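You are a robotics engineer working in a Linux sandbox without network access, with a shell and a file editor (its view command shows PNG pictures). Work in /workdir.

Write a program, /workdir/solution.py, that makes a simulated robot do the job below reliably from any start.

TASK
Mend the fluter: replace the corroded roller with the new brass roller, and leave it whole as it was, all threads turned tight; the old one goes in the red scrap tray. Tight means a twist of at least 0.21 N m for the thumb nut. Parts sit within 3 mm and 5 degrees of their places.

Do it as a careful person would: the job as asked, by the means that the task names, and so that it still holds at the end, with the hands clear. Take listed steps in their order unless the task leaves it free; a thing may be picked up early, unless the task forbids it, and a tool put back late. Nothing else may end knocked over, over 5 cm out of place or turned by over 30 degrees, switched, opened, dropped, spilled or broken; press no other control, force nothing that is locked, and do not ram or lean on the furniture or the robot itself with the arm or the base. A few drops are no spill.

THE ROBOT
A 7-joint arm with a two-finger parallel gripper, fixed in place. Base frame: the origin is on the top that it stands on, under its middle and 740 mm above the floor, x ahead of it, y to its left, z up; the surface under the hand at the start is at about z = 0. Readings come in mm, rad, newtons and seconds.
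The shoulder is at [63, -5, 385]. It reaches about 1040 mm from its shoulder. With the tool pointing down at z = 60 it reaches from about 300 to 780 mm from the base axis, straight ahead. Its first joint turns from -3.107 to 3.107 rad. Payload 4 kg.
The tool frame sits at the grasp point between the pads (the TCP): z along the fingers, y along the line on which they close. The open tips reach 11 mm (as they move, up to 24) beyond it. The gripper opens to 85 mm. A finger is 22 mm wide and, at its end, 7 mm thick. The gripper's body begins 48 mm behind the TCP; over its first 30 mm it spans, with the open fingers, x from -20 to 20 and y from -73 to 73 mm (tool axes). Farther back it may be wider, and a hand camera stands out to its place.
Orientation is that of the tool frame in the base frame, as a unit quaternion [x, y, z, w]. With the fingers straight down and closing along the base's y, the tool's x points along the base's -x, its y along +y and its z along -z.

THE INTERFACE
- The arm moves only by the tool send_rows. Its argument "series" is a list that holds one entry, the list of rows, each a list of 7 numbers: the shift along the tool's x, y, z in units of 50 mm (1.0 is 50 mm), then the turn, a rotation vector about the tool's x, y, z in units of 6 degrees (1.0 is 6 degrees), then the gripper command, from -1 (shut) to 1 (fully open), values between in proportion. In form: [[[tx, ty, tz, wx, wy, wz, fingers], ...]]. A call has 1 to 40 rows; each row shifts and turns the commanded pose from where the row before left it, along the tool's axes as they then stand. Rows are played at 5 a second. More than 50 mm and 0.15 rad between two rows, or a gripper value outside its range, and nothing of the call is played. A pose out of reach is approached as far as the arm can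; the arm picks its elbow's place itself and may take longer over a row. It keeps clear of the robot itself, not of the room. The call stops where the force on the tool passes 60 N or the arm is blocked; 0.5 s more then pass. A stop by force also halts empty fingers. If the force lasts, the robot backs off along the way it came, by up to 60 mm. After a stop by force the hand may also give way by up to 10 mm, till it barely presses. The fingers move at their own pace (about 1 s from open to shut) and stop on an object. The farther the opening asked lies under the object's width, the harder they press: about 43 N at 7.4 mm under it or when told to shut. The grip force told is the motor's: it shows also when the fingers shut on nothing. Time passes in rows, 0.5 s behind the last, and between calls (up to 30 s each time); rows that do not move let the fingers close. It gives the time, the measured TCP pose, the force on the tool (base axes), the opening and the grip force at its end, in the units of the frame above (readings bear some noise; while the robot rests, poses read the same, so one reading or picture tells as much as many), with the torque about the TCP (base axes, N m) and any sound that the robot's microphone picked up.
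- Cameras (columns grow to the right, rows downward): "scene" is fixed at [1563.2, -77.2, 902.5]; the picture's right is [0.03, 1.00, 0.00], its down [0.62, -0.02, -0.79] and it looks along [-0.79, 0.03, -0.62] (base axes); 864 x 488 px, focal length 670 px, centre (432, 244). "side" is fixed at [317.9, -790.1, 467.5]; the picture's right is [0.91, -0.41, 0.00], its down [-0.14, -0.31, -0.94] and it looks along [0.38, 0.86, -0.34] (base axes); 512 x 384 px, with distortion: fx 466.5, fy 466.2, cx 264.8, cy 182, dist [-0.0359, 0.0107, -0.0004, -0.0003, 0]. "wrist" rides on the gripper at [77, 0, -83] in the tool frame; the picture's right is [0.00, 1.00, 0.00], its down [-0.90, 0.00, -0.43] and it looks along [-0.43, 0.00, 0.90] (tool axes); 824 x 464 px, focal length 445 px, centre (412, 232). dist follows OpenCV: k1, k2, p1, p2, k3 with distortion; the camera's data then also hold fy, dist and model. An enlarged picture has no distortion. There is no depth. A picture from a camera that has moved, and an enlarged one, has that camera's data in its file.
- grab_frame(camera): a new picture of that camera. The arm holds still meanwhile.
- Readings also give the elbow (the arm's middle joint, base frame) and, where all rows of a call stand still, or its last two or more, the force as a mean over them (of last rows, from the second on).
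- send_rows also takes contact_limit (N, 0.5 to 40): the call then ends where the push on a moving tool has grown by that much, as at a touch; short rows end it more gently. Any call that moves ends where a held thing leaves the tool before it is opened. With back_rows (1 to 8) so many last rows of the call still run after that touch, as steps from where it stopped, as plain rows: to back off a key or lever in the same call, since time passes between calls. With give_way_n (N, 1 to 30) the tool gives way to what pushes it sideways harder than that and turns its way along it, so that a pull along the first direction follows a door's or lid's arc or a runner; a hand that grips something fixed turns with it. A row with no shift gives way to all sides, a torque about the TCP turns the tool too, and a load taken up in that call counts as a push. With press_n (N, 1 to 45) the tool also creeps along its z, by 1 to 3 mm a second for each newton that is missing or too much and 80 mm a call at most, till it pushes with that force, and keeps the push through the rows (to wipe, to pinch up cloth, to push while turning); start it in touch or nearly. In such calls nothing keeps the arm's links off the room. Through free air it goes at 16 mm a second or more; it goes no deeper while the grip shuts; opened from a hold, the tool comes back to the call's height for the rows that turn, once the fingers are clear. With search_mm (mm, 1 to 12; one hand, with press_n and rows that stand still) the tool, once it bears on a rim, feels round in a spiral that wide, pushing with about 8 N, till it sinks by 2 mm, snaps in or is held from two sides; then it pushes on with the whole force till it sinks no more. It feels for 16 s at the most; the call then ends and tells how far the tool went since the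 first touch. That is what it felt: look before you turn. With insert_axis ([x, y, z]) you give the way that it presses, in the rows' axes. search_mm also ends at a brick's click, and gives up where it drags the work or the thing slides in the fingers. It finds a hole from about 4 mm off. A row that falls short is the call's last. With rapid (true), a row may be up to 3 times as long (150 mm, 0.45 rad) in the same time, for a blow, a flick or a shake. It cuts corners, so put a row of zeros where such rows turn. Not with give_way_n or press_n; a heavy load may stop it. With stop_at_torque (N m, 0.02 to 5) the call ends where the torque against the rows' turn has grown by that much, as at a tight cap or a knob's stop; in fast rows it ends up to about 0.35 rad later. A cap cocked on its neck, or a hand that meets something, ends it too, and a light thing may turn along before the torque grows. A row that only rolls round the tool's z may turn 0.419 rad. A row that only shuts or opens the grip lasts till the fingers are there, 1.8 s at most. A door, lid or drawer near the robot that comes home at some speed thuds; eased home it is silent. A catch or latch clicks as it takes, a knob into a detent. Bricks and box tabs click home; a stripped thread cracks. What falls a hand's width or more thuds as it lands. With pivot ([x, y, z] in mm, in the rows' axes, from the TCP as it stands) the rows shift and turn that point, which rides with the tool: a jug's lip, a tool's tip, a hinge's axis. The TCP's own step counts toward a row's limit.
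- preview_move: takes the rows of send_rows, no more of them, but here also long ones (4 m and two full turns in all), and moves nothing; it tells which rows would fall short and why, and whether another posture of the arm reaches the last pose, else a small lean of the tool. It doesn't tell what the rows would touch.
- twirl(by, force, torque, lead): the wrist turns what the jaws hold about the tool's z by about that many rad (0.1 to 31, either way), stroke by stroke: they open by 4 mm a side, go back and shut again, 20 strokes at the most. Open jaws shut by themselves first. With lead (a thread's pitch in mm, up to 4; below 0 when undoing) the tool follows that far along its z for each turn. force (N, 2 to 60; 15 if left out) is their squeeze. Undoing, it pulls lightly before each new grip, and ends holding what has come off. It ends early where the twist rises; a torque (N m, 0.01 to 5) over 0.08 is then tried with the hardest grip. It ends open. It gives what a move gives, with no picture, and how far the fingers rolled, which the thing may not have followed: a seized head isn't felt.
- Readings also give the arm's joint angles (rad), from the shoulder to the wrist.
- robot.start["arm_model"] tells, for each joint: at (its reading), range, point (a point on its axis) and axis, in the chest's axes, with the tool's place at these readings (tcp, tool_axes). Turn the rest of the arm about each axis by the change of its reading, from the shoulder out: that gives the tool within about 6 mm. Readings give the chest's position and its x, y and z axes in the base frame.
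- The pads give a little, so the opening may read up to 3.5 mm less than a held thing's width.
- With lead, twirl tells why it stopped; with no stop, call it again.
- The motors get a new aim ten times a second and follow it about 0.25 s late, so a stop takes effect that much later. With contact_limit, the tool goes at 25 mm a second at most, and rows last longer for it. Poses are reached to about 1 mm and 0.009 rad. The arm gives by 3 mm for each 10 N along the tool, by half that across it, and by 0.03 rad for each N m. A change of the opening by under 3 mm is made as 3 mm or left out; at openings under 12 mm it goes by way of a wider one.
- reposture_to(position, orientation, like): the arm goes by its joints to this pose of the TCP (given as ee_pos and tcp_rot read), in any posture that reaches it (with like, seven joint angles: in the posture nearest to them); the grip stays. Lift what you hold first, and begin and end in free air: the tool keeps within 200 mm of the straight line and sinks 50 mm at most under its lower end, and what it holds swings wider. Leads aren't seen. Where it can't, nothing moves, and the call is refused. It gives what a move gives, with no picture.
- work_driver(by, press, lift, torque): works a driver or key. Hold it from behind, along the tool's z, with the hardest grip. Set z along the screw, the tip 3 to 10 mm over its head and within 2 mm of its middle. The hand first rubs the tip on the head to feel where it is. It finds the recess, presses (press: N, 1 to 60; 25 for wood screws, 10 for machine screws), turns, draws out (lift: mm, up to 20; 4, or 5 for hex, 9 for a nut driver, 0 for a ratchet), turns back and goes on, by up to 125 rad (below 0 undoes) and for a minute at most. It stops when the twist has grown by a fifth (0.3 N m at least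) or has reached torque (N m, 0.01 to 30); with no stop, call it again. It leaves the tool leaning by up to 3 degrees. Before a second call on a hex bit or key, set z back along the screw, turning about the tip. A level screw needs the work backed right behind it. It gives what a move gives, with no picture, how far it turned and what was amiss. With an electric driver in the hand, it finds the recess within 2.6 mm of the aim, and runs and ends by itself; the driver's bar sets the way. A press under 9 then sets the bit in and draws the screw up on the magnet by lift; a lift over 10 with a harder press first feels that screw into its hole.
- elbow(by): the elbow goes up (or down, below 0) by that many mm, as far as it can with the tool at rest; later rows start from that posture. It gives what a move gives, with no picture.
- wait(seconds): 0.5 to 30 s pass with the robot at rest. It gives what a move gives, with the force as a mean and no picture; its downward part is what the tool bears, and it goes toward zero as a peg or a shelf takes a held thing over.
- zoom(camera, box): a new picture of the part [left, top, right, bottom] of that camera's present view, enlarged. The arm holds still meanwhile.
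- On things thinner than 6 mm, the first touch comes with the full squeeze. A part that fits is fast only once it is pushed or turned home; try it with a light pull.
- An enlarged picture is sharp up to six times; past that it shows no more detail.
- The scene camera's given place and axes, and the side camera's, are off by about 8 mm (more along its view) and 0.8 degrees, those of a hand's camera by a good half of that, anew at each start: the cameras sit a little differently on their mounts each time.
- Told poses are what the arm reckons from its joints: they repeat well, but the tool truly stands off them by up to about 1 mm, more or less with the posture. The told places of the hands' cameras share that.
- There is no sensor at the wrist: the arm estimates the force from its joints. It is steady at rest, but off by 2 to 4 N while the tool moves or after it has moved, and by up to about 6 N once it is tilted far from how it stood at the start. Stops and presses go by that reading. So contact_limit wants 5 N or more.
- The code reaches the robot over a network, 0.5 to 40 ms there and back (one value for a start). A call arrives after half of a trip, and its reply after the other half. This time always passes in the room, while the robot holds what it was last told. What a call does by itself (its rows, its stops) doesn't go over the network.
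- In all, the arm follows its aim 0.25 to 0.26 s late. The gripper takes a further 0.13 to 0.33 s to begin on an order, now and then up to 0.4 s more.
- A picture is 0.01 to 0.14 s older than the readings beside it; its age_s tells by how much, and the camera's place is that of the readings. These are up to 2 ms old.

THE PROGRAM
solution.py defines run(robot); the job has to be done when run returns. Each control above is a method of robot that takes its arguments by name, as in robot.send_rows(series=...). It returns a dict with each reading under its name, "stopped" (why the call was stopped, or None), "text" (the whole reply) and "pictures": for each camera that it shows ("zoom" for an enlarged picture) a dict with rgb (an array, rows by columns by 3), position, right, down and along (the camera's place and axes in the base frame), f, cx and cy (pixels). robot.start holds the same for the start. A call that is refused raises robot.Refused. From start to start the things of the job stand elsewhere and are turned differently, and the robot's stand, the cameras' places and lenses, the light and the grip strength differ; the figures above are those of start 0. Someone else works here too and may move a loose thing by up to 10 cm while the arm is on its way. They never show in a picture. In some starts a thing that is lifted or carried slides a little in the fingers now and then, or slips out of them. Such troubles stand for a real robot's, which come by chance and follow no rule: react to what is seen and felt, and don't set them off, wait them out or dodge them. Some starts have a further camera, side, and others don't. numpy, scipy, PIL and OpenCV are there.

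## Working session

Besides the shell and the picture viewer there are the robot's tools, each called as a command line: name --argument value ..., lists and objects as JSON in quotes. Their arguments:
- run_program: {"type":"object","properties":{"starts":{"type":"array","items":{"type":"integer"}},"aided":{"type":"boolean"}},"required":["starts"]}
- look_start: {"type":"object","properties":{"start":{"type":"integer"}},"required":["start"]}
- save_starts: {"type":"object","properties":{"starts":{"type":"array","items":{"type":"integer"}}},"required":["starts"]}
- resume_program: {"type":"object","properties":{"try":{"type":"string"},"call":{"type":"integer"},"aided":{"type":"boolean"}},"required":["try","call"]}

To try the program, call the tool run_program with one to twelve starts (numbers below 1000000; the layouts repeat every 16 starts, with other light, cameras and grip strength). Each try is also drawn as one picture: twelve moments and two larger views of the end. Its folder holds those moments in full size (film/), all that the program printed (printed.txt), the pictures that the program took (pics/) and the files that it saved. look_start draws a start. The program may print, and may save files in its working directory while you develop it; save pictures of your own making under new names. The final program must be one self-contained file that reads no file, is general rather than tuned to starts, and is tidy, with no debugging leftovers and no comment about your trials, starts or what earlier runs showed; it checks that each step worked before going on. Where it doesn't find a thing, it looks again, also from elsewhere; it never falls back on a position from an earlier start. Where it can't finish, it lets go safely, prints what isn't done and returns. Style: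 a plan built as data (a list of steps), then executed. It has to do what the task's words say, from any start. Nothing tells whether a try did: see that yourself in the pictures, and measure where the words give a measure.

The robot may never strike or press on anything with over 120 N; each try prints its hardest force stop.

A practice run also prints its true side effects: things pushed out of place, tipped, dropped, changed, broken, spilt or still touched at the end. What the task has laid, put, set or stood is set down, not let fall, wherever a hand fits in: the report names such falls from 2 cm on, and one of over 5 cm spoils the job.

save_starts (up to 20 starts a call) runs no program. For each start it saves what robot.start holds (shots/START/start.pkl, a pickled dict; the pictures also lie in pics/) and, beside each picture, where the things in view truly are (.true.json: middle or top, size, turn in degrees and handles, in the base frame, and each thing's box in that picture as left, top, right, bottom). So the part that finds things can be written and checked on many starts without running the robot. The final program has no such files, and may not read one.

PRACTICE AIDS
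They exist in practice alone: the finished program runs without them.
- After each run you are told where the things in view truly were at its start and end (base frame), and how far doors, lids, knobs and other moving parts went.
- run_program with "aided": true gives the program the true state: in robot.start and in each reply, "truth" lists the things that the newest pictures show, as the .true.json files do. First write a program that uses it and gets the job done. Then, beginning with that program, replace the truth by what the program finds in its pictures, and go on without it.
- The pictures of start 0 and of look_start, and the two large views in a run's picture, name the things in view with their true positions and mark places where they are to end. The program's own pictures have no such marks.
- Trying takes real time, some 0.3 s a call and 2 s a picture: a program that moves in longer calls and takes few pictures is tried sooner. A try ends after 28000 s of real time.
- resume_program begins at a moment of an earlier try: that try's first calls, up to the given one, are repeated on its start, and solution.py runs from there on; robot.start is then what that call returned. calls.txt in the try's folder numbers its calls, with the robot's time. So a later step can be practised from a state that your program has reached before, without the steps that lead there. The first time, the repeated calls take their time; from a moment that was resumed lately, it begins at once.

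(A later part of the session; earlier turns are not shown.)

```bash
cd /workdir/dev; cat p4_bench.py
```

```text
# ----------------------------------------------------------------------------------------------
# The bench: what stands where, as far as the cameras have shown it
# ----------------------------------------------------------------------------------------------

CLEARLY_SEEN = 0.68
BARELY_SEEN = 0.5
RELEASE = 7.0
TOPPLED = 0.9

# How far a fit may move a thing along and about its axes.
SEATED, LEVEL, TILTED = (3, 3, 0.2, 0.002, 0.002, 0.05), (3, 3, 3, 0.002, 0.002, 0.05), (3, 3, 3, 0.1, 0.1, 0.05)


def is_red(red, green, blue):
    return (red > 1.35 * green) & (blue > 0.8 * green)


def is_brass(red, green, blue):
    return (red > green) & (blue < 0.55 * green)


def is_verdigris(red, green, blue):
    return green > 1.05 * red


def grips(below, shifts=(0,), lifts=(0,), pitches=(0,)):
    """Poses of the tool on a part whose origin lies so far under it, each with how much it is second best."""
    return [(pose(shift) @ pitched(pitch) @ hand_at(0, 0, below + lift, yaw),
             0.1 * abs(shift) + 0.4 * abs(lift) + 5 * abs(pitch))
            for shift in shifts for lift in lifts for pitch in pitches for yaw in (0, np.pi)]


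# width: between the fingers; twins: turns that leave the shape as it is; slopes: along its x, as it may lie;
# attitudes: how it lies on a flat top, as its roll, its height over that top, and the yaws to be told apart.
Kind = namedtuple("Kind", "solids width grips twins slopes attitudes")
HALF_TURN, FULL_TURN = np.radians(np.arange(0, 180, 5)), np.radians(np.arange(0, 360, 5))
NUT_BELOW, NUT_HEIGHT, NUT_RIM = 12.0, 14.0, 9.0
NUT = Kind(nut_solids(), 29.4, grips(NUT_BELOW, lifts=(0, 4), pitches=span(0.35, 0.35)), grid(yaw=HALF_TURN[::3]), [0],
           [(0, NUT_HEIGHT, [0]), (np.pi, 0, [0]), (np.pi / 2, 14.6, FULL_TURN[::3])])
YOKE = Kind(yoke_solids(), 54, grips(8, span(16, 16), (0, 4, 7)), grid(), span(0.6, 0.06),
            [(0, 21.5, HALF_TURN), (0.49, 20.6, FULL_TURN), (np.pi, 0, HALF_TURN)])
ROLLER = Kind(roller_solids(), 25.4, grips(13, span(24, 12), (0, 5)), grid(roll=span(0.4, 0.1)), span(0.6, 0.06),
              [(0, 13, HALF_TURN)])
KNOB_ROLLER = ROLLER._replace(solids=roller_solids(knob=True), attitudes=[(0, 15, FULL_TURN)])
TRAY = Kind(tray_solids(), None, [], [], [0], [(0, 0, HALF_TURN)])

# on: the thing that it belongs to; hover: the height over it at which a part is clear of its rim;
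# slack: how far a part may lie from its middle in each direction.
Seat = namedtuple("Seat", "on place hover slack")
YOKE_TOP, NUT_TIGHT, NUT_FREE = 99.0, 113.0, 121.0
SEATS = {
    "knob-side stud": Seat("frame", pose(*STUDS[0], NUT_FREE), 32, (3, 3, 11)),
    "far stud": Seat("frame", pose(*STUDS[1], NUT_FREE), 32, (3, 3, 11)),
    "top of the frame": Seat("frame", pose(0, 0, YOKE_TOP), 34, (3, 3, 3.5)),
    "upper bearings": Seat("frame", pose(0, 0, 72), 45, (3.5, 3, 3.5)),
    "lower bearings": Seat("frame", pose(0, 0, 46), 65, (3.5, 3, 3.5)),
    "scrap tray": Seat("tray", pose(0, 0, 17), 35, (28, 32, 6)),
    "bars": Seat("board", pose(*BARS, 34.5), 25, (20, 12, 5)),
    "spare's cradle": Seat("board", pose(*CRADLES["new"], 33), 28, (9, 4, 4)),
    "left cradle": Seat("board", pose(*CRADLES["left"], 33), 28, (9, 4, 4)),
    "right cradle": Seat("board", pose(*CRADLES["right"], 33), 28, (9, 4, 4)),
    "knob-side mat": Seat("board", pose(45, 105, MAT + NUT_HEIGHT), 20, (30, 30, 5)),
    "far mat": Seat("board", pose(-45, 105, MAT + NUT_HEIGHT), 20, (30, 30, 5)),
}

# Each part's kind; its seats, from the one at the start to the one where it is laid aside; and which of its
# solids has a telling colour.
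PARTS = {
    "knob-side nut": (NUT, ("knob-side stud", "knob-side mat"), None),
    "far nut": (NUT, ("far stud", "far mat"), None),
    "yoke": (YOKE, ("top of the frame", "bars"), None),
    "top roller": (KNOB_ROLLER, ("upper bearings", "left cradle"), (-1, is_red)),
    "corroded roller": (ROLLER, ("lower bearings", "right cradle"), (0, is_verdigris)),
    "brass roller": (ROLLER, ("spare's cradle", "lower bearings", "spare's cradle"), (0, is_brass)),
}

Grasp = namedtuple("Grasp", "cost clash hand in_hand opening")


class Part(Body):
    """A loose thing. It is missed when it has proved not to be at its pose."""

    def __init__(self, name, kind, seats, tint):
        super().__init__(name, kind.solids)
        self.kind, self.seats, self.tint = kind, seats, tint
        self.seat, self.rest = seats[0], seats[-1]
        self.missed = self.hemmed_in = False


class Bench:
    def __init__(self, robot, arm):
        self.robot, self.arm = robot, arm
        self.board, self.frame = Body("board", board_solids()), Body("frame", frame_solids())
        self.tray = Part("tray", TRAY, (None,), (0, is_red))
        self.parts = [Part(name, *data) for name, data in PARTS.items()]
        self.bodies = [self.board, self.frame, self.tray] + self.parts
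        self.named = {body.name: body for body in self.bodies}
        self.mounts, self.mount_error = [], np.eye(4)
        self.lay_out(np.eye(4))

    def lay_out(self, board):
        """Assumes everything in its seat on a board at that pose."""
        self.board.pose = self.frame.pose = board
        self.tray.pose, self.tray.missed = board @ pose(170, -105, MAT), True
        for part in self.parts:
            part.pose = raised(self.seat_pose(part.seat), (NUT_TIGHT - NUT_FREE) * (part.kind is NUT))

    def seat_pose(self, seat):
        return self.named[SEATS[seat].on].pose @ SEATS[seat].place

    def sits(self, part, seat):
        """Whether the part, as last seen, lies in the seat."""
        ends = [(0, 0, 0)] if part.kind is NUT else [(-45, 0, 0), (45, 0, 0)]
        seen = carry(inverse(self.seat_pose(seat)) @ part.pose, ends)
        if part.kind is not KNOB_ROLLER:
            seen = seen[np.argsort(seen[:, 0])]
        return not part.held and tilt_of(part.pose) < 0.17 and (np.abs(seen - ends) < SEATS[seat].slack).all()

    def whole(self):
        """The board with the fluter on it as one body."""
        whole = joined("whole", [self.board, self.frame]
                       + [part for part in self.parts if part.seat and SEATS[part.seat].on == "frame"])
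        whole.pose = self.board.pose
        return whole

    def known(self):
        return [body for body in self.bodies if not getattr(body, "missed", False)]

    def look(self):
        """A picture of the hand's camera, taken once the arm has come to rest."""
        self.arm.rest()
        picture = self.robot.grab_frame(camera="wrist")["pictures"]["wrist"]
        self.mounts.append(change_from(np.eye(4), inverse(self.arm.pose) @ told_camera(picture)))
        view = View(picture, nudged(np.eye(4), np.median(self.mounts, axis=0)), self.arm.width)
        view.camera = view.told @ self.mount_error
        return view

    # The board and the hand's camera

    def board_guesses(self, camera):
        """Poses of the board that a fixed camera suggests, the likeliest first."""
        view = View(self.robot.grab_frame(camera=camera)["pictures"][camera])
        spots = spots_round(self.arm.shoulder * (1, 1, 0), 900, 10)
        spots = spots[view.inside(view.project(spots + (0, 0, 75)))]
        red, green, blue = view.colours(view.project(spots + (0, 0, 75))[None])[0].T
        spots = spots[(green > 1.15 * red + 3) & (green > 0.95 * blue)]
        mat, whole = Body("mat", [block(0, 0, 0, MAT, *MAT_SIZE)]), self.whole()
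        guesses = []
        for found in sightings(view, mat, spots, np.radians(np.arange(0, 180, 2)), 14, 4):
            for turn in (0, np.pi):
                whole.pose = found @ flat(0, 0, 0, turn) @ pose(0, -MAT_MIDDLE)
                fit([view], {whole: (whole.pose, (30, 30, 15, 0.02, 0.02, 0.1))}, [], (12, 8, 5, 3, 2))
                guesses.append((view.support(whole, []), flat(*whole.pose[:2, 3], 0, yaw_of(whole.pose))))
        return [guess for _, guess in sorted(guesses, key=lambda guess: -guess[0])]

    def survey(self, guess):
        """Measures the board near the guess, and with it how the hand's camera sits on its mount."""
        self.lay_out(guess)
        whole = self.whole()
        self.arm.travel(guess @ hand_at(0, -90, 340, -np.pi / 2), 340)
        view = self.look()
        locate(view, view.fingers, [], (12, 12, 12, 0, 0, 0), (5, 5, 5, 0.003, 0.003, 0.003))
        mount = inverse(view.tool) @ view.told
        self.mount_error = self.mount_error @ inverse(mount) @ inverse(view.fingers.pose) @ mount
        view.camera, view.fingers.pose = view.told @ self.mount_error, np.eye(4)
        if locate(view, whole, [], (60, 60, 0, 0, 0, 0.08), (10, 10, 3, 0.005, 0.005, 0.03), 4) < 0.6:
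            return False
        whole.pose = flat(*whole.pose[:2, 3], 0, yaw_of(whole.pose))
        views = [view]
        along = 0.0 if abs(self.arm.wrist_turn(whole.pose)) < np.pi / 2 else np.pi
        for station, opening in ((hand_at(0, 0, 220, -np.pi / 2), FULL_OPENING), (hand_at(0, 0, 200, along), 44)):
            self.arm.opening = opening
            self.arm.move(whole.pose @ station)
            views.append(self.look())
        self.mount_error = fit(views, {whole: (whole.pose, (5, 5, 0.1, 1e-4, 1e-4, 0.02))}, [],
                               (10, 7, 5, 3, 2.5, 2), self.mount_error, fingers=True)
        if np.mean([view.support(whole, []) for view in views]) < CLEARLY_SEEN:
            return False
        self.lay_out(flat(*whole.pose[:2, 3], 0, yaw_of(whole.pose)))
        self.spot(self.tray, views[1::-1])
        return True

    # Loose things

    def follow_frame(self, view):
        """The frame has a little play between its stops, and takes what sits in it along."""
        before = self.frame.pose
        if len(view.outline(self.frame, self.known())[0]) > 60:
            fit([view], {self.frame: (before, (0.4, 0.4, 0.05, 3e-4, 3e-4, 0.004))}, self.known(), (4, 2.5, 2))
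        for part in self.parts:
            if not part.held and part.seat and SEATS[part.seat].on == "frame":
                part.pose = self.frame.pose @ inverse(before) @ part.pose

    def evidence(self, thing, view):
        """How well the view shows the thing's edges at its pose, halved where the colour is not the thing's."""
        others = [body for body in self.known() if body is not thing]
        support = view.support(thing, others)
        if thing.tint is None:
            return support
        solid, has_colour = thing.solids[thing.tint[0]], thing.tint[1]
        points = carry(thing.pose, solid.centre + solid.half * grid(span(0.8, 0.1), span(0.7, 0.14))[:, :3, 3])
        points = points[view.unhidden(points, others)]
        if len(points) < 30:
            return support
        share = has_colour(*view.colours(view.project(points)[None])[0].T).mean()
        return support * np.interp(share, (0.03, 0.12), (0.5, 1))

    def settle(self, thing, view):
        """Fits a thing that lies near its pose. Returns the evidence for it."""
        if tilt_of(thing.pose) > TOPPLED:
            fit([view], {thing: (thing.pose, (1, 1, 1, 0.03, 0.03, 0.03))}, self.known())
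        else:
            locate(view, thing, self.known(), (10, 10, 0, 0, 0, 0.0 if thing.kind is NUT else 0.1), SEATED)
        return self.evidence(thing, view)

    def overlaps(self, thing):
        """Whether the thing's pose is taken by another part."""
        return any(length(other.pose[:3, 3] - thing.pose[:3, 3]) < 14 for other in self.parts
                   if other is not thing and not other.held and not other.missed)

    def guesses(self, thing, views):
        """Poses of a thing that may lie anywhere in the last view: on the table, on the frame or in between."""
        views = [view.beside([body for body in self.known() if body is not thing]) for view in views]
        spots = spots_round(np.append(carry(views[-1].tool, (-50, 0, 0))[:2], MAT), 330 if thing is self.tray else 200, 5)
        x, y, _ = carry(inverse(self.board.pose), spots).T
        if thing is self.tray:
            spots = spots[is_red(*views[-1].colours(views[-1].project(spots + (0, 0, 13))[None])[0].T)]
            return sightings(views[-1], thing, spots, HALF_TURN, 5, 6)
        over_frame = spots[(np.abs(x) < 110) & (np.abs(y) < 55)]
        spots = np.vstack([spots[y < 200], over_frame + (0, 0, 40), over_frame + (0, 0, 80)])
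        return [triangulate(views, thing, sighting, roll, height + np.arange(0, 110, 3), thing.kind.slopes)
                for roll, height, yaws in thing.kind.attitudes
                for sighting in sightings(views[-1], thing, spots + (0, 0, height), yaws, 5, 8, roll)]

    def weigh(self, thing, views, guess, spread):
        """Fits the thing to the views from the guess. Returns the evidence, in full only from two views."""
        thing.pose = guess
        fit(views, {thing: (guess, spread)}, self.known())
        exposures = np.array([view.exposure(thing, self.known()) for view in views])
        evidence = exposures @ [self.evidence(thing, view) for view in views] / max(exposures.sum(), 1.3)
        return evidence * (not self.overlaps(thing)), thing.pose

    def fallen_poses(self, part, views):
        """Poses of a part that may lie any way up, with the evidence for each; lying level is the likelier."""
        results = []
        for guess in self.guesses(part, views) + [part.pose]:
            evidence, found = self.weigh(part, views, guess, TILTED)
            results.append((evidence - 0.04, found))
            if evidence > BARELY_SEEN and abs(found[2, 2]) > 0.95:
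                level = flat(*found[:3, 3], yaw_of(found)) @ (FINGERS_DOWN if found[2, 2] < 0 else np.eye(4))
                results.append(self.weigh(part, views, level, LEVEL))
        relief, skin = self.relief(part), part.skin()
        return [(evidence - self.unlikeliness(part, skin, relief, found), found) for evidence, found in results]

    @staticmethod
    def unlikeliness(part, skin, relief, place):
        """A part neither hangs in the air nor sinks into what bears it; this tells which way up a nut lies."""
        depths, heights = relief.depths(skin, place), skin @ place[2, :3]
        sunk = np.median(depths[heights < heights.min() + 1]) * (part.kind is NUT)
        return 0.04 * (np.clip(-depths.max() - 2, 0, 6) + np.clip(sunk - 1.5, 0, 4))

    def spot(self, thing, views):
        """Searches the views for a thing that is not where it was. Returns the evidence for the likeliest pose."""
        before = thing.pose
        if thing is self.tray:
            results, places = [], self.guesses(thing, views) + [before]
        else:
            results, places = self.fallen_poses(thing, views), map(self.seat_pose, thing.seats)
        results += [self.weigh(thing, views, place, SEATED) for place in places]
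        evidence, found = max(results, key=lambda result: result[0])
        if thing.kind is not KNOB_ROLLER and found[:3, 0] @ before[:3, 0] < 0:
            found = found @ flat(0, 0, 0, np.pi)
        thing.missed = evidence < BARELY_SEEN
        thing.pose = before if thing.missed else found
        return evidence

    def lookouts(self, thing):
        """Poses from which the thing's surroundings are seen from several sides, and then the whole board."""
        for along, across, yaw in ((-70, -70, -np.pi / 2), (70, -70, -np.pi / 2), (0, 0, 0), (0, 0, np.pi)):
            x, y, _ = carry(inverse(self.board.pose), thing.pose[:3, 3])
            yield self.board.pose @ hand_at(x + along, min(y + across, 110), 260, yaw)
        for x in (300, 150, 0, -150, -300):
            yield self.board.pose @ hand_at(x, -90, 300, -np.pi / 2)

    def measure_held(self, part, view):
        """Fits the part in the fingers, where it may have slid. Returns the support."""
        view, expected = view.halved(), part.pose
        fit([view], {part: (expected, (0.6, 0.3, 0.3, 0.003, 0.005, 0.003))}, [], (3, 2.5, 2))
        best, found = view.support(part, []), part.pose
        for reach, step in (((9, 0, 9, 0, 0.25, 0), 1.5), ((30, 0, 18, 0, 0.7, 0), 2.0)):
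            support = locate(view, part, [], reach, (2, 0.5, 2, 0.003, 0.04, 0.003), step)
            if support > best + 0.12:
                best, found = support, part.pose
            part.pose = found
            if best > CLEARLY_SEEN:
                break
        return best

    # Room for the hand

    def relief(self, without):
        return Relief(self.board.pose, [body for body in self.known() if body is not without and not body.held])

    def awkwardness(self, relief, hand, openings):
        """What speaks against having the hand there, and how deep it would be in other things."""
        clash = max(relief.depths(hand_undersides(opening), hand).max() for opening in openings)
        return 3 * max(clash + 1, 0) + self.arm.strain(hand) + 4 * length(hand[:2, 2]), clash

    def grasp(self, part, place, relief):
        """The best way to take the part at that place."""
        choices, width = [], part.kind.width
        for twin in place @ part.kind.twins:
            for grip, penalty in part.kind.grips:
                for room, tightness in ((14, 0), (7, 2)):
                    cost, clash = self.awkwardness(relief, twin @ grip, (width, width + room))
                    choices.append(Grasp(cost + penalty + tightness, clash, twin @ grip, inverse(grip), width + room))
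        return min(choices, key=lambda choice: choice.cost)

    def release(self, part, seat):
        """The tool's pose that brings the held part into the seat."""
        shifts = grid(span(10, 10), span(10, 5), yaw=(0, np.pi)) if SEATS[seat].on == "tray" else grid()
        relief, openings = self.relief(part), (part.kind.width, part.kind.width + RELEASE)
        choices = [(self.seat_pose(seat) @ shift @ twin @ inverse(part.pose), 0.05 * length(shift[:3, 3]) - shift[0, 0])
                   for shift in shifts for twin in part.kind.twins]
        return min(choices, key=lambda choice: self.awkwardness(relief, choice[0], openings)[0] + choice[1])[0]

    def way_out(self, part):
        """The level direction in which the part is best drawn clear of what hems it in."""
        relief, skin, choices = self.relief(part), part.skin(), []
        for heading in yaw_of(part.pose) + np.arange(8) * np.pi / 4:
            way = np.array([np.cos(heading), np.sin(heading), 0])
            scrape = 0.0
            for distance in (13, 26, 39):
                place = pose(*distance * way) @ part.pose
                scrape = max(scrape, *(relief.depths(skin, pose(*-back * way) @ place).max() for back in (0, 6)))
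                choices.append((self.grasp(part, place, relief).cost + 5 * scrape + 0.1 * distance, way))
        return min(choices, key=lambda choice: choice[0])[1]

    def turnover(self, nut):
        """A grasp and a release that turn a toppled nut upright, or from upside down onto its rim."""
        relief, tilt, headings = self.relief(nut), tilt_of(nut.pose), FULL_TURN[::6]
        left, width, middle = np.pi / 2 * (tilt > 2.1), NUT.width, pose(z=-NUT_RIM / 2)
        starts = [flat(*(nut.pose @ middle)[:3, 3], heading) @ pitched(tilt)
                  for heading in (headings if tilt > 2.9 else [np.arctan2(nut.pose[1, 2], nut.pose[0, 2])])]
        ends = []
        for end in self.board.pose @ grid(span(90, 45), 105, MAT + (14.6 if left else 9.5), 0, left, headings):
            again = [raised(end @ pitched(-left / 2) @ hand_at(0, 0, 17, yaw), 10) for yaw in (0, np.pi)]
            crowded = relief.depths(spots_round((0, 0, 0), 30, 5), flat(*end[:2, 3], MAT + 2)).max() > 0
            ends.append((end, 50 * crowded + min(self.awkwardness(relief, hand, [width])[0] for hand in again)))
        choices = []
        for lean, yaw, aside, depth in product(span(0.17, 0.17), (0, np.pi), span(7.5, 3.75), (2.5, 4.5)):
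            grip = pitched(lean - (tilt + left) / 2) @ hand_at(0, 0, tip_reach(width) - depth, yaw) @ pose(aside)
            takes = [Grasp(*self.awkwardness(relief, start @ grip, (width, width + 14)), start @ grip,
                           inverse(middle @ grip), width + 14) for start in starts]
            puts = [(self.awkwardness(relief, end @ grip, [width])[0] + later, end @ grip) for end, later in ends]
            grasp, (cost, release) = min(takes, key=lambda take: take[0]), min(puts, key=lambda put: put[0])
            choices.append((grasp.cost + cost + 0.15 * abs(aside) - 0.3 * depth, grasp, release))
        return min(choices, key=lambda choice: choice[0])[1:]
```

```bash
cd /workdir/dev; cat p5_job.py; cat hooks.py build.py x_drop.py x_flip.py lg.sh
```

```text
# ----------------------------------------------------------------------------------------------
# The steps
# ----------------------------------------------------------------------------------------------

THREAD_PITCH = 1.25
STROKE = 5.0
STROKE_RISE = THREAD_PITCH * STROKE / (2 * np.pi)
TIGHTENING_TORQUE = 0.33
NUT_OPENING = 42.0
HOVER = 60.0
ATTEMPTS = 8


class Job:
    """Each step starts from what it finds, so that it can be tried again after a mishap."""

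    def __init__(self, robot):
        self.robot = robot
        self.arm = Arm(robot)
        self.bench = Bench(robot, self.arm)

    @property
    def held(self):
        return next((part for part in self.bench.parts if part.held), None)

    # Finding

    def grasp(self, part):
        return self.bench.grasp(part, part.pose, self.bench.relief(part))

    def inspect(self, thing):
        """Looks at the thing from close above its pose. Returns how well it shows there."""
        if thing is self.bench.tray:
            along = 0.0 if abs(wrap(yaw_of(self.arm.aim) - yaw_of(thing.pose))) < np.pi / 2 else np.pi
            beside = self.bench.board.pose[:3, 1] * 95
            self.arm.travel(pose(*beside) @ thing.pose @ hand_at(0, 0, 175, along) @ pose(30))
        elif tilt_of(thing.pose) > TOPPLED:
            self.arm.opening = FULL_OPENING
            self.arm.travel(hand_at(*thing.pose[:2, 3], TRAVEL_HEIGHT, self.arm.bearing(thing.pose)))
        else:
            grasp = self.grasp(thing)
            self.arm.opening = grasp.opening
            self.arm.travel(raised(grasp.hand @ pose(z=-HOVER), max(grasp.clash - 20, 0)))
        view, before = self.bench.look(), thing.pose
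        self.bench.follow_frame(view)
        evidence = self.bench.settle(thing, view)
        if evidence < BARELY_SEEN:
            thing.pose = before
        return evidence

    def search(self, thing):
        """Looks for the thing from one lookout after another, till two views agree. Returns the evidence."""
        if self.held is None:
            self.arm.opening = FULL_OPENING
        views, evidence = [], 0.0
        for lookout in self.bench.lookouts(thing):
            self.arm.travel(self.arm.unwrung(self.arm.within_reach(lookout)))
            views.append(self.bench.look())
            if len(views) > 1:
                evidence = self.bench.spot(thing, views[-4:])
            if evidence > CLEARLY_SEEN:
                break
        return evidence

    def find(self, thing):
        """Measures the thing's pose, searching where it is not at its last one."""
        if thing.missed or self.inspect(thing) < CLEARLY_SEEN:
            sighted = self.search(thing)
            if thing.missed or sighted + self.inspect(thing) < CLEARLY_SEEN + BARELY_SEEN + 0.05:
                thing.missed = True
                raise Trouble("the %s is not to be seen" % thing.name)
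        if thing.seat and not self.bench.sits(thing, thing.seat):
            thing.seat = None

    # Taking

    def draw_clear(self, part):
        """Rolls or slides the part a little away from what hems it in, with the shut finger tips on its top."""
        way, relief = self.bench.way_out(part), self.bench.relief(part)
        rolling = way - part.pose[:3, 0] * (way @ part.pose[:3, 0]) if part.kind.slopes is ROLLER.slopes else 0 * way
        top = carry(part.pose, part.solids[0].centre) + (0, 0, part.solids[0].half[2] + tip_reach(0)) - 5 * rolling
        start = min((hand_at(*top, np.arctan2(way[1], way[0]) + turn) for turn in (0, np.pi)),
                    key=lambda hand: self.bench.awkwardness(relief, hand, [0])[0])
        self.arm.opening = 0.0
        self.arm.travel(raised(start, 45))
        self.arm.feel(raised(start, -8), 3.0, limit=5.0)
        self.arm.play(self.arm.line(pose(*13 * (way + rolling) * (1, 1, 0)) @ self.arm.aim, 3.0), False, press_n=7.0)
        self.arm.adopt(self.arm.reading)
        self.arm.move(raised(self.arm.aim, 20), 5.0)
        part.pose, part.hemmed_in = pose(*13 * way) @ part.pose, False

    def reach_for(self, part, grasp):
        """Brings the open fingers round the part."""
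        self.arm.opening = grasp.opening
        self.arm.travel(grasp.hand @ pose(z=-35))
        if self.arm.feel(grasp.hand, 4.0, free=True) and self.arm.pose[2, 3] > grasp.hand[2, 3] + 2.5:
            part.missed = part.hemmed_in = True
            raise Trouble("the fingers met something on their way to the %s" % part.name)

    def close_on(self, part, opening=0.0):
        self.arm.grip(opening)
        if not self.is_gripped(part):
            part.missed = True
            raise Trouble("the %s is not between the fingers" % part.name)

    def is_gripped(self, part):
        return abs(self.arm.width - part.kind.width) < 3 and self.arm.reading["gripper_force"] > 8

    def check_grip(self, part):
        if not self.is_gripped(part):
            raise Trouble("the %s slipped out of the fingers" % part.name)

    def lift(self, part, grasp):
        """Draws the gripped part out of its seat, gently at first."""
        part.held, part.hemmed_in, part.pose = True, False, grasp.in_hand
        self.arm.move(raised(self.arm.aim, 20), 4.0, free=False)
        self.arm.rise(max(self.arm.aim[2, 3] + 12, TRAVEL_HEIGHT), 12.0)
        self.check_grip(part)

    def pick_up(self, part, grasp):
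        self.reach_for(part, grasp)
        self.close_on(part)
        self.lift(part, grasp)

    def turn_over(self, nut, grasp, release):
        self.pick_up(nut, grasp)
        self.arm.travel(raised(release, 20))
        self.arm.feel(raised(release, -3), 1.5, limit=5.0)
        self.let_go(nut, None)

    def take(self, part):
        """Picks the part up; one that has fallen badly is first drawn clear or turned upright."""
        for _ in range(8):
            toppled = tilt_of(part.pose) > TOPPLED
            if toppled and part.kind is not NUT:
                raise Trouble("the %s has fallen over" % part.name)
            grasp, release = self.bench.turnover(part) if toppled else (self.grasp(part), None)
            if part.seat is None and (part.hemmed_in or grasp.clash > 0.5):
                self.draw_clear(part)
            elif toppled:
                self.turn_over(part, grasp, release)
            else:
                return self.pick_up(part, grasp)
            self.find(part)
        raise Trouble("the fingers do not get round the %s" % part.name)

    # Putting

    def lower(self, part, seat):
        """Lowers the held part into the seat. Returns whether it went all the way down."""
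        hover = SEATS[seat].hover
        if SEATS[seat].on == "tray":
            self.find(self.bench.tray)
        self.arm.travel(raised(self.bench.release(part, seat), hover))
        view = self.bench.look()
        self.check_grip(part)
        if self.bench.measure_held(part, view) < BARELY_SEEN and seat != part.rest:
            raise Trouble("the %s lies askew in the fingers" % part.name)
        if SEATS[seat].on == "frame":
            self.bench.follow_frame(view)
        goal = self.bench.release(part, seat)
        tolerance = 2.3 if part.kind is NUT else 4.0
        self.arm.descend(raised(goal, hover - 5))
        for x, y in ((0, 0), (1.2, 0), (-1.2, 0), (0, 1.2), (0, -1.2), (2.4, 0), (-2.4, 0)):
            shifted = goal @ pose(x, y)
            if x or y:
                self.arm.move(raised(shifted, self.arm.aim[2, 3] + 2 - shifted[2, 3]), 2.0, free=False)
            self.arm.feel(raised(shifted, -4), 1.5)
            if self.arm.pose[2, 3] - goal[2, 3] < tolerance:
                return True
        return False

    def let_go(self, part, seat):
        """Opens the fingers and draws them back; with no seat, the part is to be looked for where it was left."""
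        self.arm.grip(part.kind.width + RELEASE)
        left = self.arm.pose @ part.pose
        part.held, part.missed, part.seat = False, seat is None, seat
        part.pose = left if seat is None else self.bench.seat_pose(seat)
        part.pose[:2, 3] = left[:2, 3]
        self.arm.move(self.arm.within_reach(self.arm.aim @ pose(z=-30)), 10.0)

    def put(self, part, seat):
        for _ in range(2):
            if self.lower(part, seat):
                return self.let_go(part, seat)
            self.arm.rise(TRAVEL_HEIGHT, 10.0)
        raise Trouble("the %s does not go into the %s" % (part.name, seat))

    def lay_aside(self, part):
        """Sets the part down at its rest; where it cannot be fitted in there, just as it hangs in the fingers."""
        try:
            if self.lower(part, part.rest):
                return self.let_go(part, part.rest)
        except Trouble:
            self.check_grip(part)
            above = self.arm.aim.copy()
            above[:3, 3] = *self.bench.seat_pose(part.rest)[:2, 3], TRAVEL_HEIGHT
            self.arm.travel(above)
            self.arm.feel(raised(self.arm.aim, -TRAVEL_HEIGHT), 4.0)
        self.let_go(part, None)

    def recover(self):
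        """Leaves the hand empty and clear of the work."""
        self.arm.rest()
        part = self.held
        if part is not None and self.is_gripped(part):
            self.lay_aside(part)
        elif part is not None:
            part.held, part.missed, part.pose = False, True, self.arm.pose @ part.pose
        self.arm.grip(min(self.arm.width + RELEASE, FULL_OPENING))
        self.arm.move(self.arm.within_reach(self.arm.aim @ pose(z=-20)), 10.0)
        self.arm.rise(TRAVEL_HEIGHT, 10.0)

    # Threads

    def wind(self, to):
        """Turns the hand round its axis, so that the wrist has room for a stroke."""
        self.arm.roll(self.arm.wrist_turn() - to)

    def comes_off(self):
        """Tries the gripped nut with a light pull."""
        start, height = self.arm.aim, self.arm.pose[2, 3]
        self.arm.move(raised(start, 3), 1.0, free=False)
        if self.arm.pose[2, 3] - height > 2:
            return True
        self.arm.move(start, 1.5, free=False)
        return False

    # Steps of the plan

    def survey(self):
        self.arm.opening = FULL_OPENING
        self.arm.rise(340)
        for camera in [name for name in ("scene", "side") if name in self.robot.start["pictures"]]:
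            if any(self.bench.survey(guess) for guess in self.bench.board_guesses(camera)[:3]):
                return
        raise Trouble("the fluter is not to be seen")

    def move(self, name, seat):
        part = self.bench.named[name]
        for _ in range(3):
            if not part.held:
                self.find(part)
                if part.seat == seat or (part.hemmed_in and self.bench.sits(part, seat)):
                    part.seat = seat
                    return
                self.take(part)
            self.put(part, seat)
        raise Trouble("the %s does not stay in the %s" % (name, seat))

    def unscrew(self, name):
        nut = self.bench.named[name]
        self.find(nut)
        if nut.seat is None or SEATS[nut.seat].on != "frame":
            return
        grasp = self.grasp(nut)
        self.reach_for(nut, grasp)
        for _ in range(14):
            self.wind(-STROKE / 2)
            self.close_on(nut)
            self.arm.roll(-STROKE, -STROKE_RISE)
            nut.pose = raised(nut.pose, min(STROKE_RISE, NUT_FREE - nut.pose[2, 3]))
            if nut.pose[2, 3] > NUT_FREE - 0.5 and self.comes_off():
                return self.lift(nut, grasp)
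            self.arm.grip(NUT_OPENING)
            self.keep_level(nut)
        raise Trouble("the %s does not come off" % name)

    def keep_level(self, nut):
        rise = nut.pose[2, 3] + NUT_BELOW - self.arm.aim[2, 3]
        if abs(rise) > 0.7:
            self.arm.move(raised(self.arm.aim, rise), free=False)

    def tighten(self, name, stud):
        nut = self.bench.named[name]
        if nut.missed or nut.seat != stud:
            self.move(name, stud)
        self.reach_for(nut, self.grasp(nut))
        while nut.pose[2, 3] > NUT_TIGHT + 1.5:
            self.wind(STROKE / 2)
            self.close_on(nut, NUT.width - 3.4)
            turned = self.arm.roll(STROKE, STROKE_RISE + 0.3, stop_at_torque=0.36)
            nut.pose = raised(nut.pose, -STROKE_RISE)
            self.arm.grip(NUT_OPENING)
            self.keep_level(nut)
            if not turned:
                break
        for _ in range(4):
            self.arm.adopt(self.robot.twirl(by=15, force=15, lead=THREAD_PITCH, torque=TIGHTENING_TORQUE))
            self.arm.opening = NUT_OPENING
            if self.arm.reading["stopped"]:
                break
        tight = "rose to the torque" in (self.arm.reading["stopped"] or "")
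        nut.pose = raised(nut.pose, NUT_TIGHT - nut.pose[2, 3])
        self.arm.rest()
        self.arm.move(raised(self.arm.aim, 30), 10.0)
        self.find(nut)
        if not tight or nut.seat != stud:
            raise Trouble("the %s is not tight" % name)

    def withdraw(self):
        self.arm.travel(self.bench.board.pose @ hand_at(0, -90, 340, -np.pi / 2), 340)

    def attempt(self, action, *things):
        """Does one step, recovering from mishaps. Returns None, or what kept it from being done."""
        trouble = None
        for _ in range(ATTEMPTS):
            try:
                if trouble is not None:
                    self.recover()
                action(self, *things)
                return None
            except (Trouble, self.robot.Refused) as mishap:
                trouble = mishap
        return trouble


# ----------------------------------------------------------------------------------------------
# The plan
# ----------------------------------------------------------------------------------------------

PLAN = [
    (Job.survey,),
    (Job.unscrew, "knob-side nut"),
    (Job.move, "knob-side nut", "knob-side mat"),
    (Job.unscrew, "far nut"),
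    (Job.move, "far nut", "far mat"),
    (Job.move, "yoke", "bars"),
    (Job.move, "top roller", "left cradle"),
    (Job.move, "corroded roller", "scrap tray"),
    (Job.move, "brass roller", "lower bearings"),
    (Job.move, "top roller", "upper bearings"),
    (Job.move, "yoke", "top of the frame"),
    (Job.move, "knob-side nut", "knob-side stud"),
    (Job.tighten, "knob-side nut", "knob-side stud"),
    (Job.move, "far nut", "far stud"),
    (Job.tighten, "far nut", "far stud"),
    (Job.withdraw,),
]


def run(robot):
    job = Job(robot)
    for number, step in enumerate(PLAN):
        trouble = job.attempt(*step)
        if trouble is not None:
            job.attempt(Job.recover)
            print("Stopped: %s. Not done:" % trouble)
            for action, *things in PLAN[number:]:
                print("  %s %s" % (action.__name__, ": ".join(things)))
            return
    print("The fluter is mended, and the corroded roller lies in the scrap tray.")

# ---------------- development hooks (not part of the final program) ----------------
import pickle, time, traceback
_D = dict(job=None, n=0, truth=None, calls=0)
_TN = {'yoke': 'green yoke', 'top roller': 'top roller', 'corroded roller': 'corroded roller', 'brass roller': 'new brass roller',
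       'tray': 'red scrap tray', 'frame': 'fluter frame', 'knob-side nut': 'thumb nut', 'far nut': 'thumb nut'}
_OFF = {'yoke': (0, 0, -10.75), 'top roller': (9.5, 0, 0), 'tray': (0, 0, 13), 'frame': (0, 0, 60), 'knob-side nut': (0, 0, -7), 'far nut': (0, 0, -7)}
def _r(v, d=1): return [round(float(x), d) for x in v]
def _log(*x):
    with open('log.txt', 'a') as f: print('%4d %6.1f' % (_D['calls'], _D['job'].arm.reading['clock']), *x, file=f)
def _loc(m):
    m = inverse(_D['job'].bench.board.pose) @ m
    return _r([*m[:3, 3], np.degrees(yaw_of(m)), np.degrees(np.arcsin(np.clip(m[2, 0], -1, 1)))])
def _err(b):
    j = _D['job']; p = j.arm.pose @ b.pose if b.held else b.pose
    ts = [t for t in (_D['truth'] or []) if t['name'] == _TN[b.name] and 'centre' in t]
    if not ts: return ''
    c = carry(p, _OFF.get(b.name, (0, 0, 0)))
    t = min(ts, key=lambda t: length(c - t['centre']))
    e = j.bench.board.pose[:3, :3].T @ (c - t['centre'])
    return 'ERR %s yaw %.1f tilt %s' % (_r(e), np.degrees(wrap(2 * (yaw_of(p) - np.radians(t['yaw']))) / 2), t.get('tilt'))
class _Spy:
    def __init__(s, robot): s._r = robot; s.start = robot.start; s.Refused = robot.Refused
    def __getattr__(s, name):
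        f = getattr(s._r, name)
        def g(**k):
            r = f(**k); _D['calls'] += 1
            if r.get('pictures') and 'truth' in r: _D['truth'] = r['truth']
            if name == 'twirl': _log('   twirl', r['text'][r['text'].find('fingers rolled'):].replace('\n', ' | ')[:200], r['ee_pos'])
            elif r.get('stopped') and 'changed by as much' not in r['stopped']: _log('   STOP', r['stopped'][:140], r['ft_force'])
            elif 'out of reach' in r['text']: _log('   REACH', [l for l in r['text'].split('\n') if 'out of reach' in l])
            if 'sound' in r['text']: _log('   SOUND', [l for l in r['text'].split('\n') if 'sound' in l])
            return r
        return g
def _wrap(cls, name, after=None, before=None):
    f = getattr(cls, name)
    def g(self, *a, **k):
        if before: before(self, *a, **k)
        try: r = f(self, *a, **k)
        except Trouble as e:
            if not getattr(e, 'told', 0): _log('!! TROUBLE in', name, e, _loc(_D['job'].arm.pose), _D['job'].arm.width); e.told = 1
            raise
        if after: after(self, r, *a, **k)
        return r
    g.__name__ = name; setattr(cls, name, g)
def _state():
    j = _D['job']; b = j.bench
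    return dict(bodies={x.name: {k: v for k, v in x.__dict__.items() if k in ('pose', 'held', 'seat', 'missed', 'hemmed_in')} for x in b.bodies}, mounts=list(b.mounts), mount_error=b.mount_error,
                aim=j.arm.aim, opening=j.arm.opening, doubt=j.arm.doubt, tool=j.arm.pose, width=j.arm.width, truth=_D['truth'], step=_D.get('step'))
_STATES = {}
def _save():
    _STATES[_D['calls']] = copy.deepcopy(_state()); pickle.dump(_STATES, open('states.pkl', 'wb'))
_wrap(Bench, 'look', lambda s, r: _save())
_wrap(Bench, 'survey', lambda s, r, g: _log('survey', r, _r([*s.board.pose[:2, 3], np.degrees(yaw_of(s.board.pose))]), 'E', _r(change_from(np.eye(4), s.mount_error) * [1, 1, 1, 1e3, 1e3, 1e3]), _err(s.frame)))
_wrap(Bench, 'spot', lambda s, r, t, *a: _log('  spot', t.name, len(a[0]), '%.2f' % r, _loc(t.pose), 'up %.2f' % t.pose[2, 2], _err(t)))
_wrap(Job, 'inspect', lambda s, r, t: _log('  inspect', t.name, '%.2f' % r, _loc(t.pose), _err(t), '| F', _loc(s.bench.frame.pose)[:4], _err(s.bench.frame)[:30]))
_wrap(Bench, 'measure_held', lambda s, r, p, v: _log('  held', p.name, '%.2f' % r, _r([*p.pose[:3, 3], np.degrees(np.arcsin(p.pose[2, 0]))]), _err(p)))
_wrap(Arm, 'feel', lambda s, r, *a, **k: _log('    feel', r, _loc(s.pose), 'goal z %.1f' % a[0][2, 3], s.reading['ft_force']))
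_wrap(Job, 'close_on', lambda s, r, p, *a: _log('    grip', s.arm.width, s.arm.reading['gripper_force'], _loc(s.arm.pose)) if p.kind is not NUT or p.seat is None or SEATS[p.seat].on != 'frame' else 0)
_wrap(Job, 'comes_off', lambda s, r: _log('    comes_off', r, _loc(s.arm.pose)))
_wrap(Job, 'lower', lambda s, r, p, seat: _log('  lower', p.name, seat, r, '| F', _loc(s.bench.frame.pose)[:4], _err(s.bench.frame)[:30]))
_wrap(Job, 'draw_clear', lambda s, r, p: _log('  draw_clear', p.name, _loc(p.pose), _loc(s.arm.pose)))
_wrap(Job, 'reach_for', before=lambda s, p, g: _log('    grasp cost %.1f clash %.1f' % g[:2], _r([*g.in_hand[:3, 3], np.degrees(np.arcsin(g.in_hand[2, 0]))]), 'open', g.opening, 'lean %.0f' % np.degrees(np.pi - tilt_of(g.hand))))
_wrap(Job, 'turn_over', lambda s, r, p, g, rel: _log('  turn_over', _loc(rel), _loc(p.pose), 'up %.2f' % p.pose[2, 2], _r(s.arm.reading['joint angles'], 2)))
for _n in ('find', 'lift', 'put', 'take', 'recover'): _wrap(Job, _n)
_init = Job.__init__
def _job_init(self, robot):
    _init(self, robot); _D['job'] = self
    if RESUME:
        st = pickle.loads(RESUME); _D['calls'] = RESUME_CALL
        for n, d in st['bodies'].items(): self.bench.named[n].__dict__.update(d)
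        self.bench.mounts, self.bench.mount_error = st['mounts'], st['mount_error']
        self.arm.aim, self.arm.opening, self.arm.doubt = st['aim'], st['opening'], st['doubt']
        del PLAN[:st['step']]; _D['step'] = st['step'] - 1
Job.__init__ = _job_init
_attempt = Job.attempt
def _job_attempt(self, action, *things):
    _D['step'] = _D.get('step', -1) + 1
    _log('STEP', _D['step'], action.__name__, *things); _save()
    r = _attempt(self, action, *things)
    if r is not None: _log('!! FAILED', r)
    return r
Job.attempt = _job_attempt
_run = run
def run(robot):
    _D['truth'] = robot.start.get('truth')
    try: _run(_Spy(robot))
    except Exception: _log('!! CRASH', traceback.format_exc()); raise
    _log('END')
import glob,sys,pickle,os
d=os.path.dirname(os.path.abspath(__file__))
s='\n'.join(open(f).read().strip('\n')+'\n\n' for f in sorted(glob.glob(d+'/p[0-9]_*.py'))).rstrip('\n')+'\n'
a=sys.argv[1:]
if a[:1]!=['final']:
    if len(a)>=2 and a[0]!='-':
        st=pickle.load(open(f'{d}/../runs/{a[0]}/states.pkl','rb'))[int(a[1])]
        s+=f'RESUME={pickle.dumps(st)!r}\nRESUME_CALL={a[1]}\n'
    else: s+='RESUME=None\n'
    s+=open(d+'/hooks.py').read()
    if len(a)>=3: s+=open(a[2]).read()
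compile(s,'solution.py','exec')
open(d+'/../solution.py','w').write(s); print(len(s.split('\n')),'lines')

# deliberate drops: once in each carrying step, at a random point of the way
_DR = dict(step=None, left=None, rng=None, open_from=None)
_play = Arm.play
def _drop_play(self, poses, free=True, **options):
    j = _D['job']; part = j.held if j else None
    if _DR['rng'] is None: _DR['rng'] = np.random.default_rng(int(abs(sum(self.robot.start['pictures']['wrist']['rgb'].sum(axis=(0, 1))))) + SEED)
    if part is not None and _DR['step'] != _D['step'] and not (_D['step'] in (2, 4)) :
        _DR['step'] = _D['step']
        total = {1: 260, 3: 260, 11: 270, 13: 270, 5: 420, 10: 420, 6: 440, 9: 440, 7: 520, 8: 440}.get(_D['step'], 0)
        _DR['left'] = _DR['rng'].uniform(15, total) if total and _D['step'] in DROP_STEPS else None
    if part is None or _DR['left'] is None: return _play(self, poses, free, **options)
    way = np.cumsum(length(np.diff([p[:3, 3] for p in [self.aim] + poses], axis=0)))
    if way[-1] < _DR['left']:
        _DR['left'] -= way[-1]; return _play(self, poses, free, **options)
    k = int(np.searchsorted(way, _DR['left'])); _DR['left'] = None
    path = [self.aim] + poses[:k + 2]
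    rows = [self.row(a, b) for a, b in zip(path, path[1:])]
    for r in rows[k:]: r[6] = min(1.0, 2 * (part.kind.width + 22) / 85 - 1)
    rows += [[0, 0, 0, 0, 0, 0, rows[-1][6]]] * 2
    self.robot.send_rows(series=[rows[:40]])
    self.adopt(self.robot.send_rows(series=[[[0, 0, 0, 0, 0, 0, rows[-1][6]]]]))
    self.opening = part.kind.width + 22
    _log('!! DROP', part.name, _loc(path[k + 1]))
    raise Trouble("dropped")
Arm.play = _drop_play
SEED = 0
DROP_STEPS = range(20)

def _flip(job, name):
    nut = job.bench.named[name]; job.find(nut)
    nut.pose = nut.pose @ pose(z=-9) @ FINGERS_DOWN
    for _ in range(2):
        g, r = job.bench.turnover(nut)
        job.turn_over(nut, g, raised(r, -5 * _))
    _log('FLIPPED')
def _noop(job): pass
PLAN[11:] = [(_flip, 'knob-side nut'), PLAN[11], (_flip, 'far nut'), PLAN[13]]
#!/bin/bash
# short log of a run
grep -E "${2:-STEP|DROP|spot|TROUBLE|draw_clear|STOP|REACH|FAILED|CRASH|held|lower}" /workdir/runs/$1/log.txt | sed -e 's/| F .*//' -e 's/ in lower dropped.*//' -e 's/, /,/g' | grep -v '!! TROUBLE$' | tr -s ' ' | cut -c1-150
```

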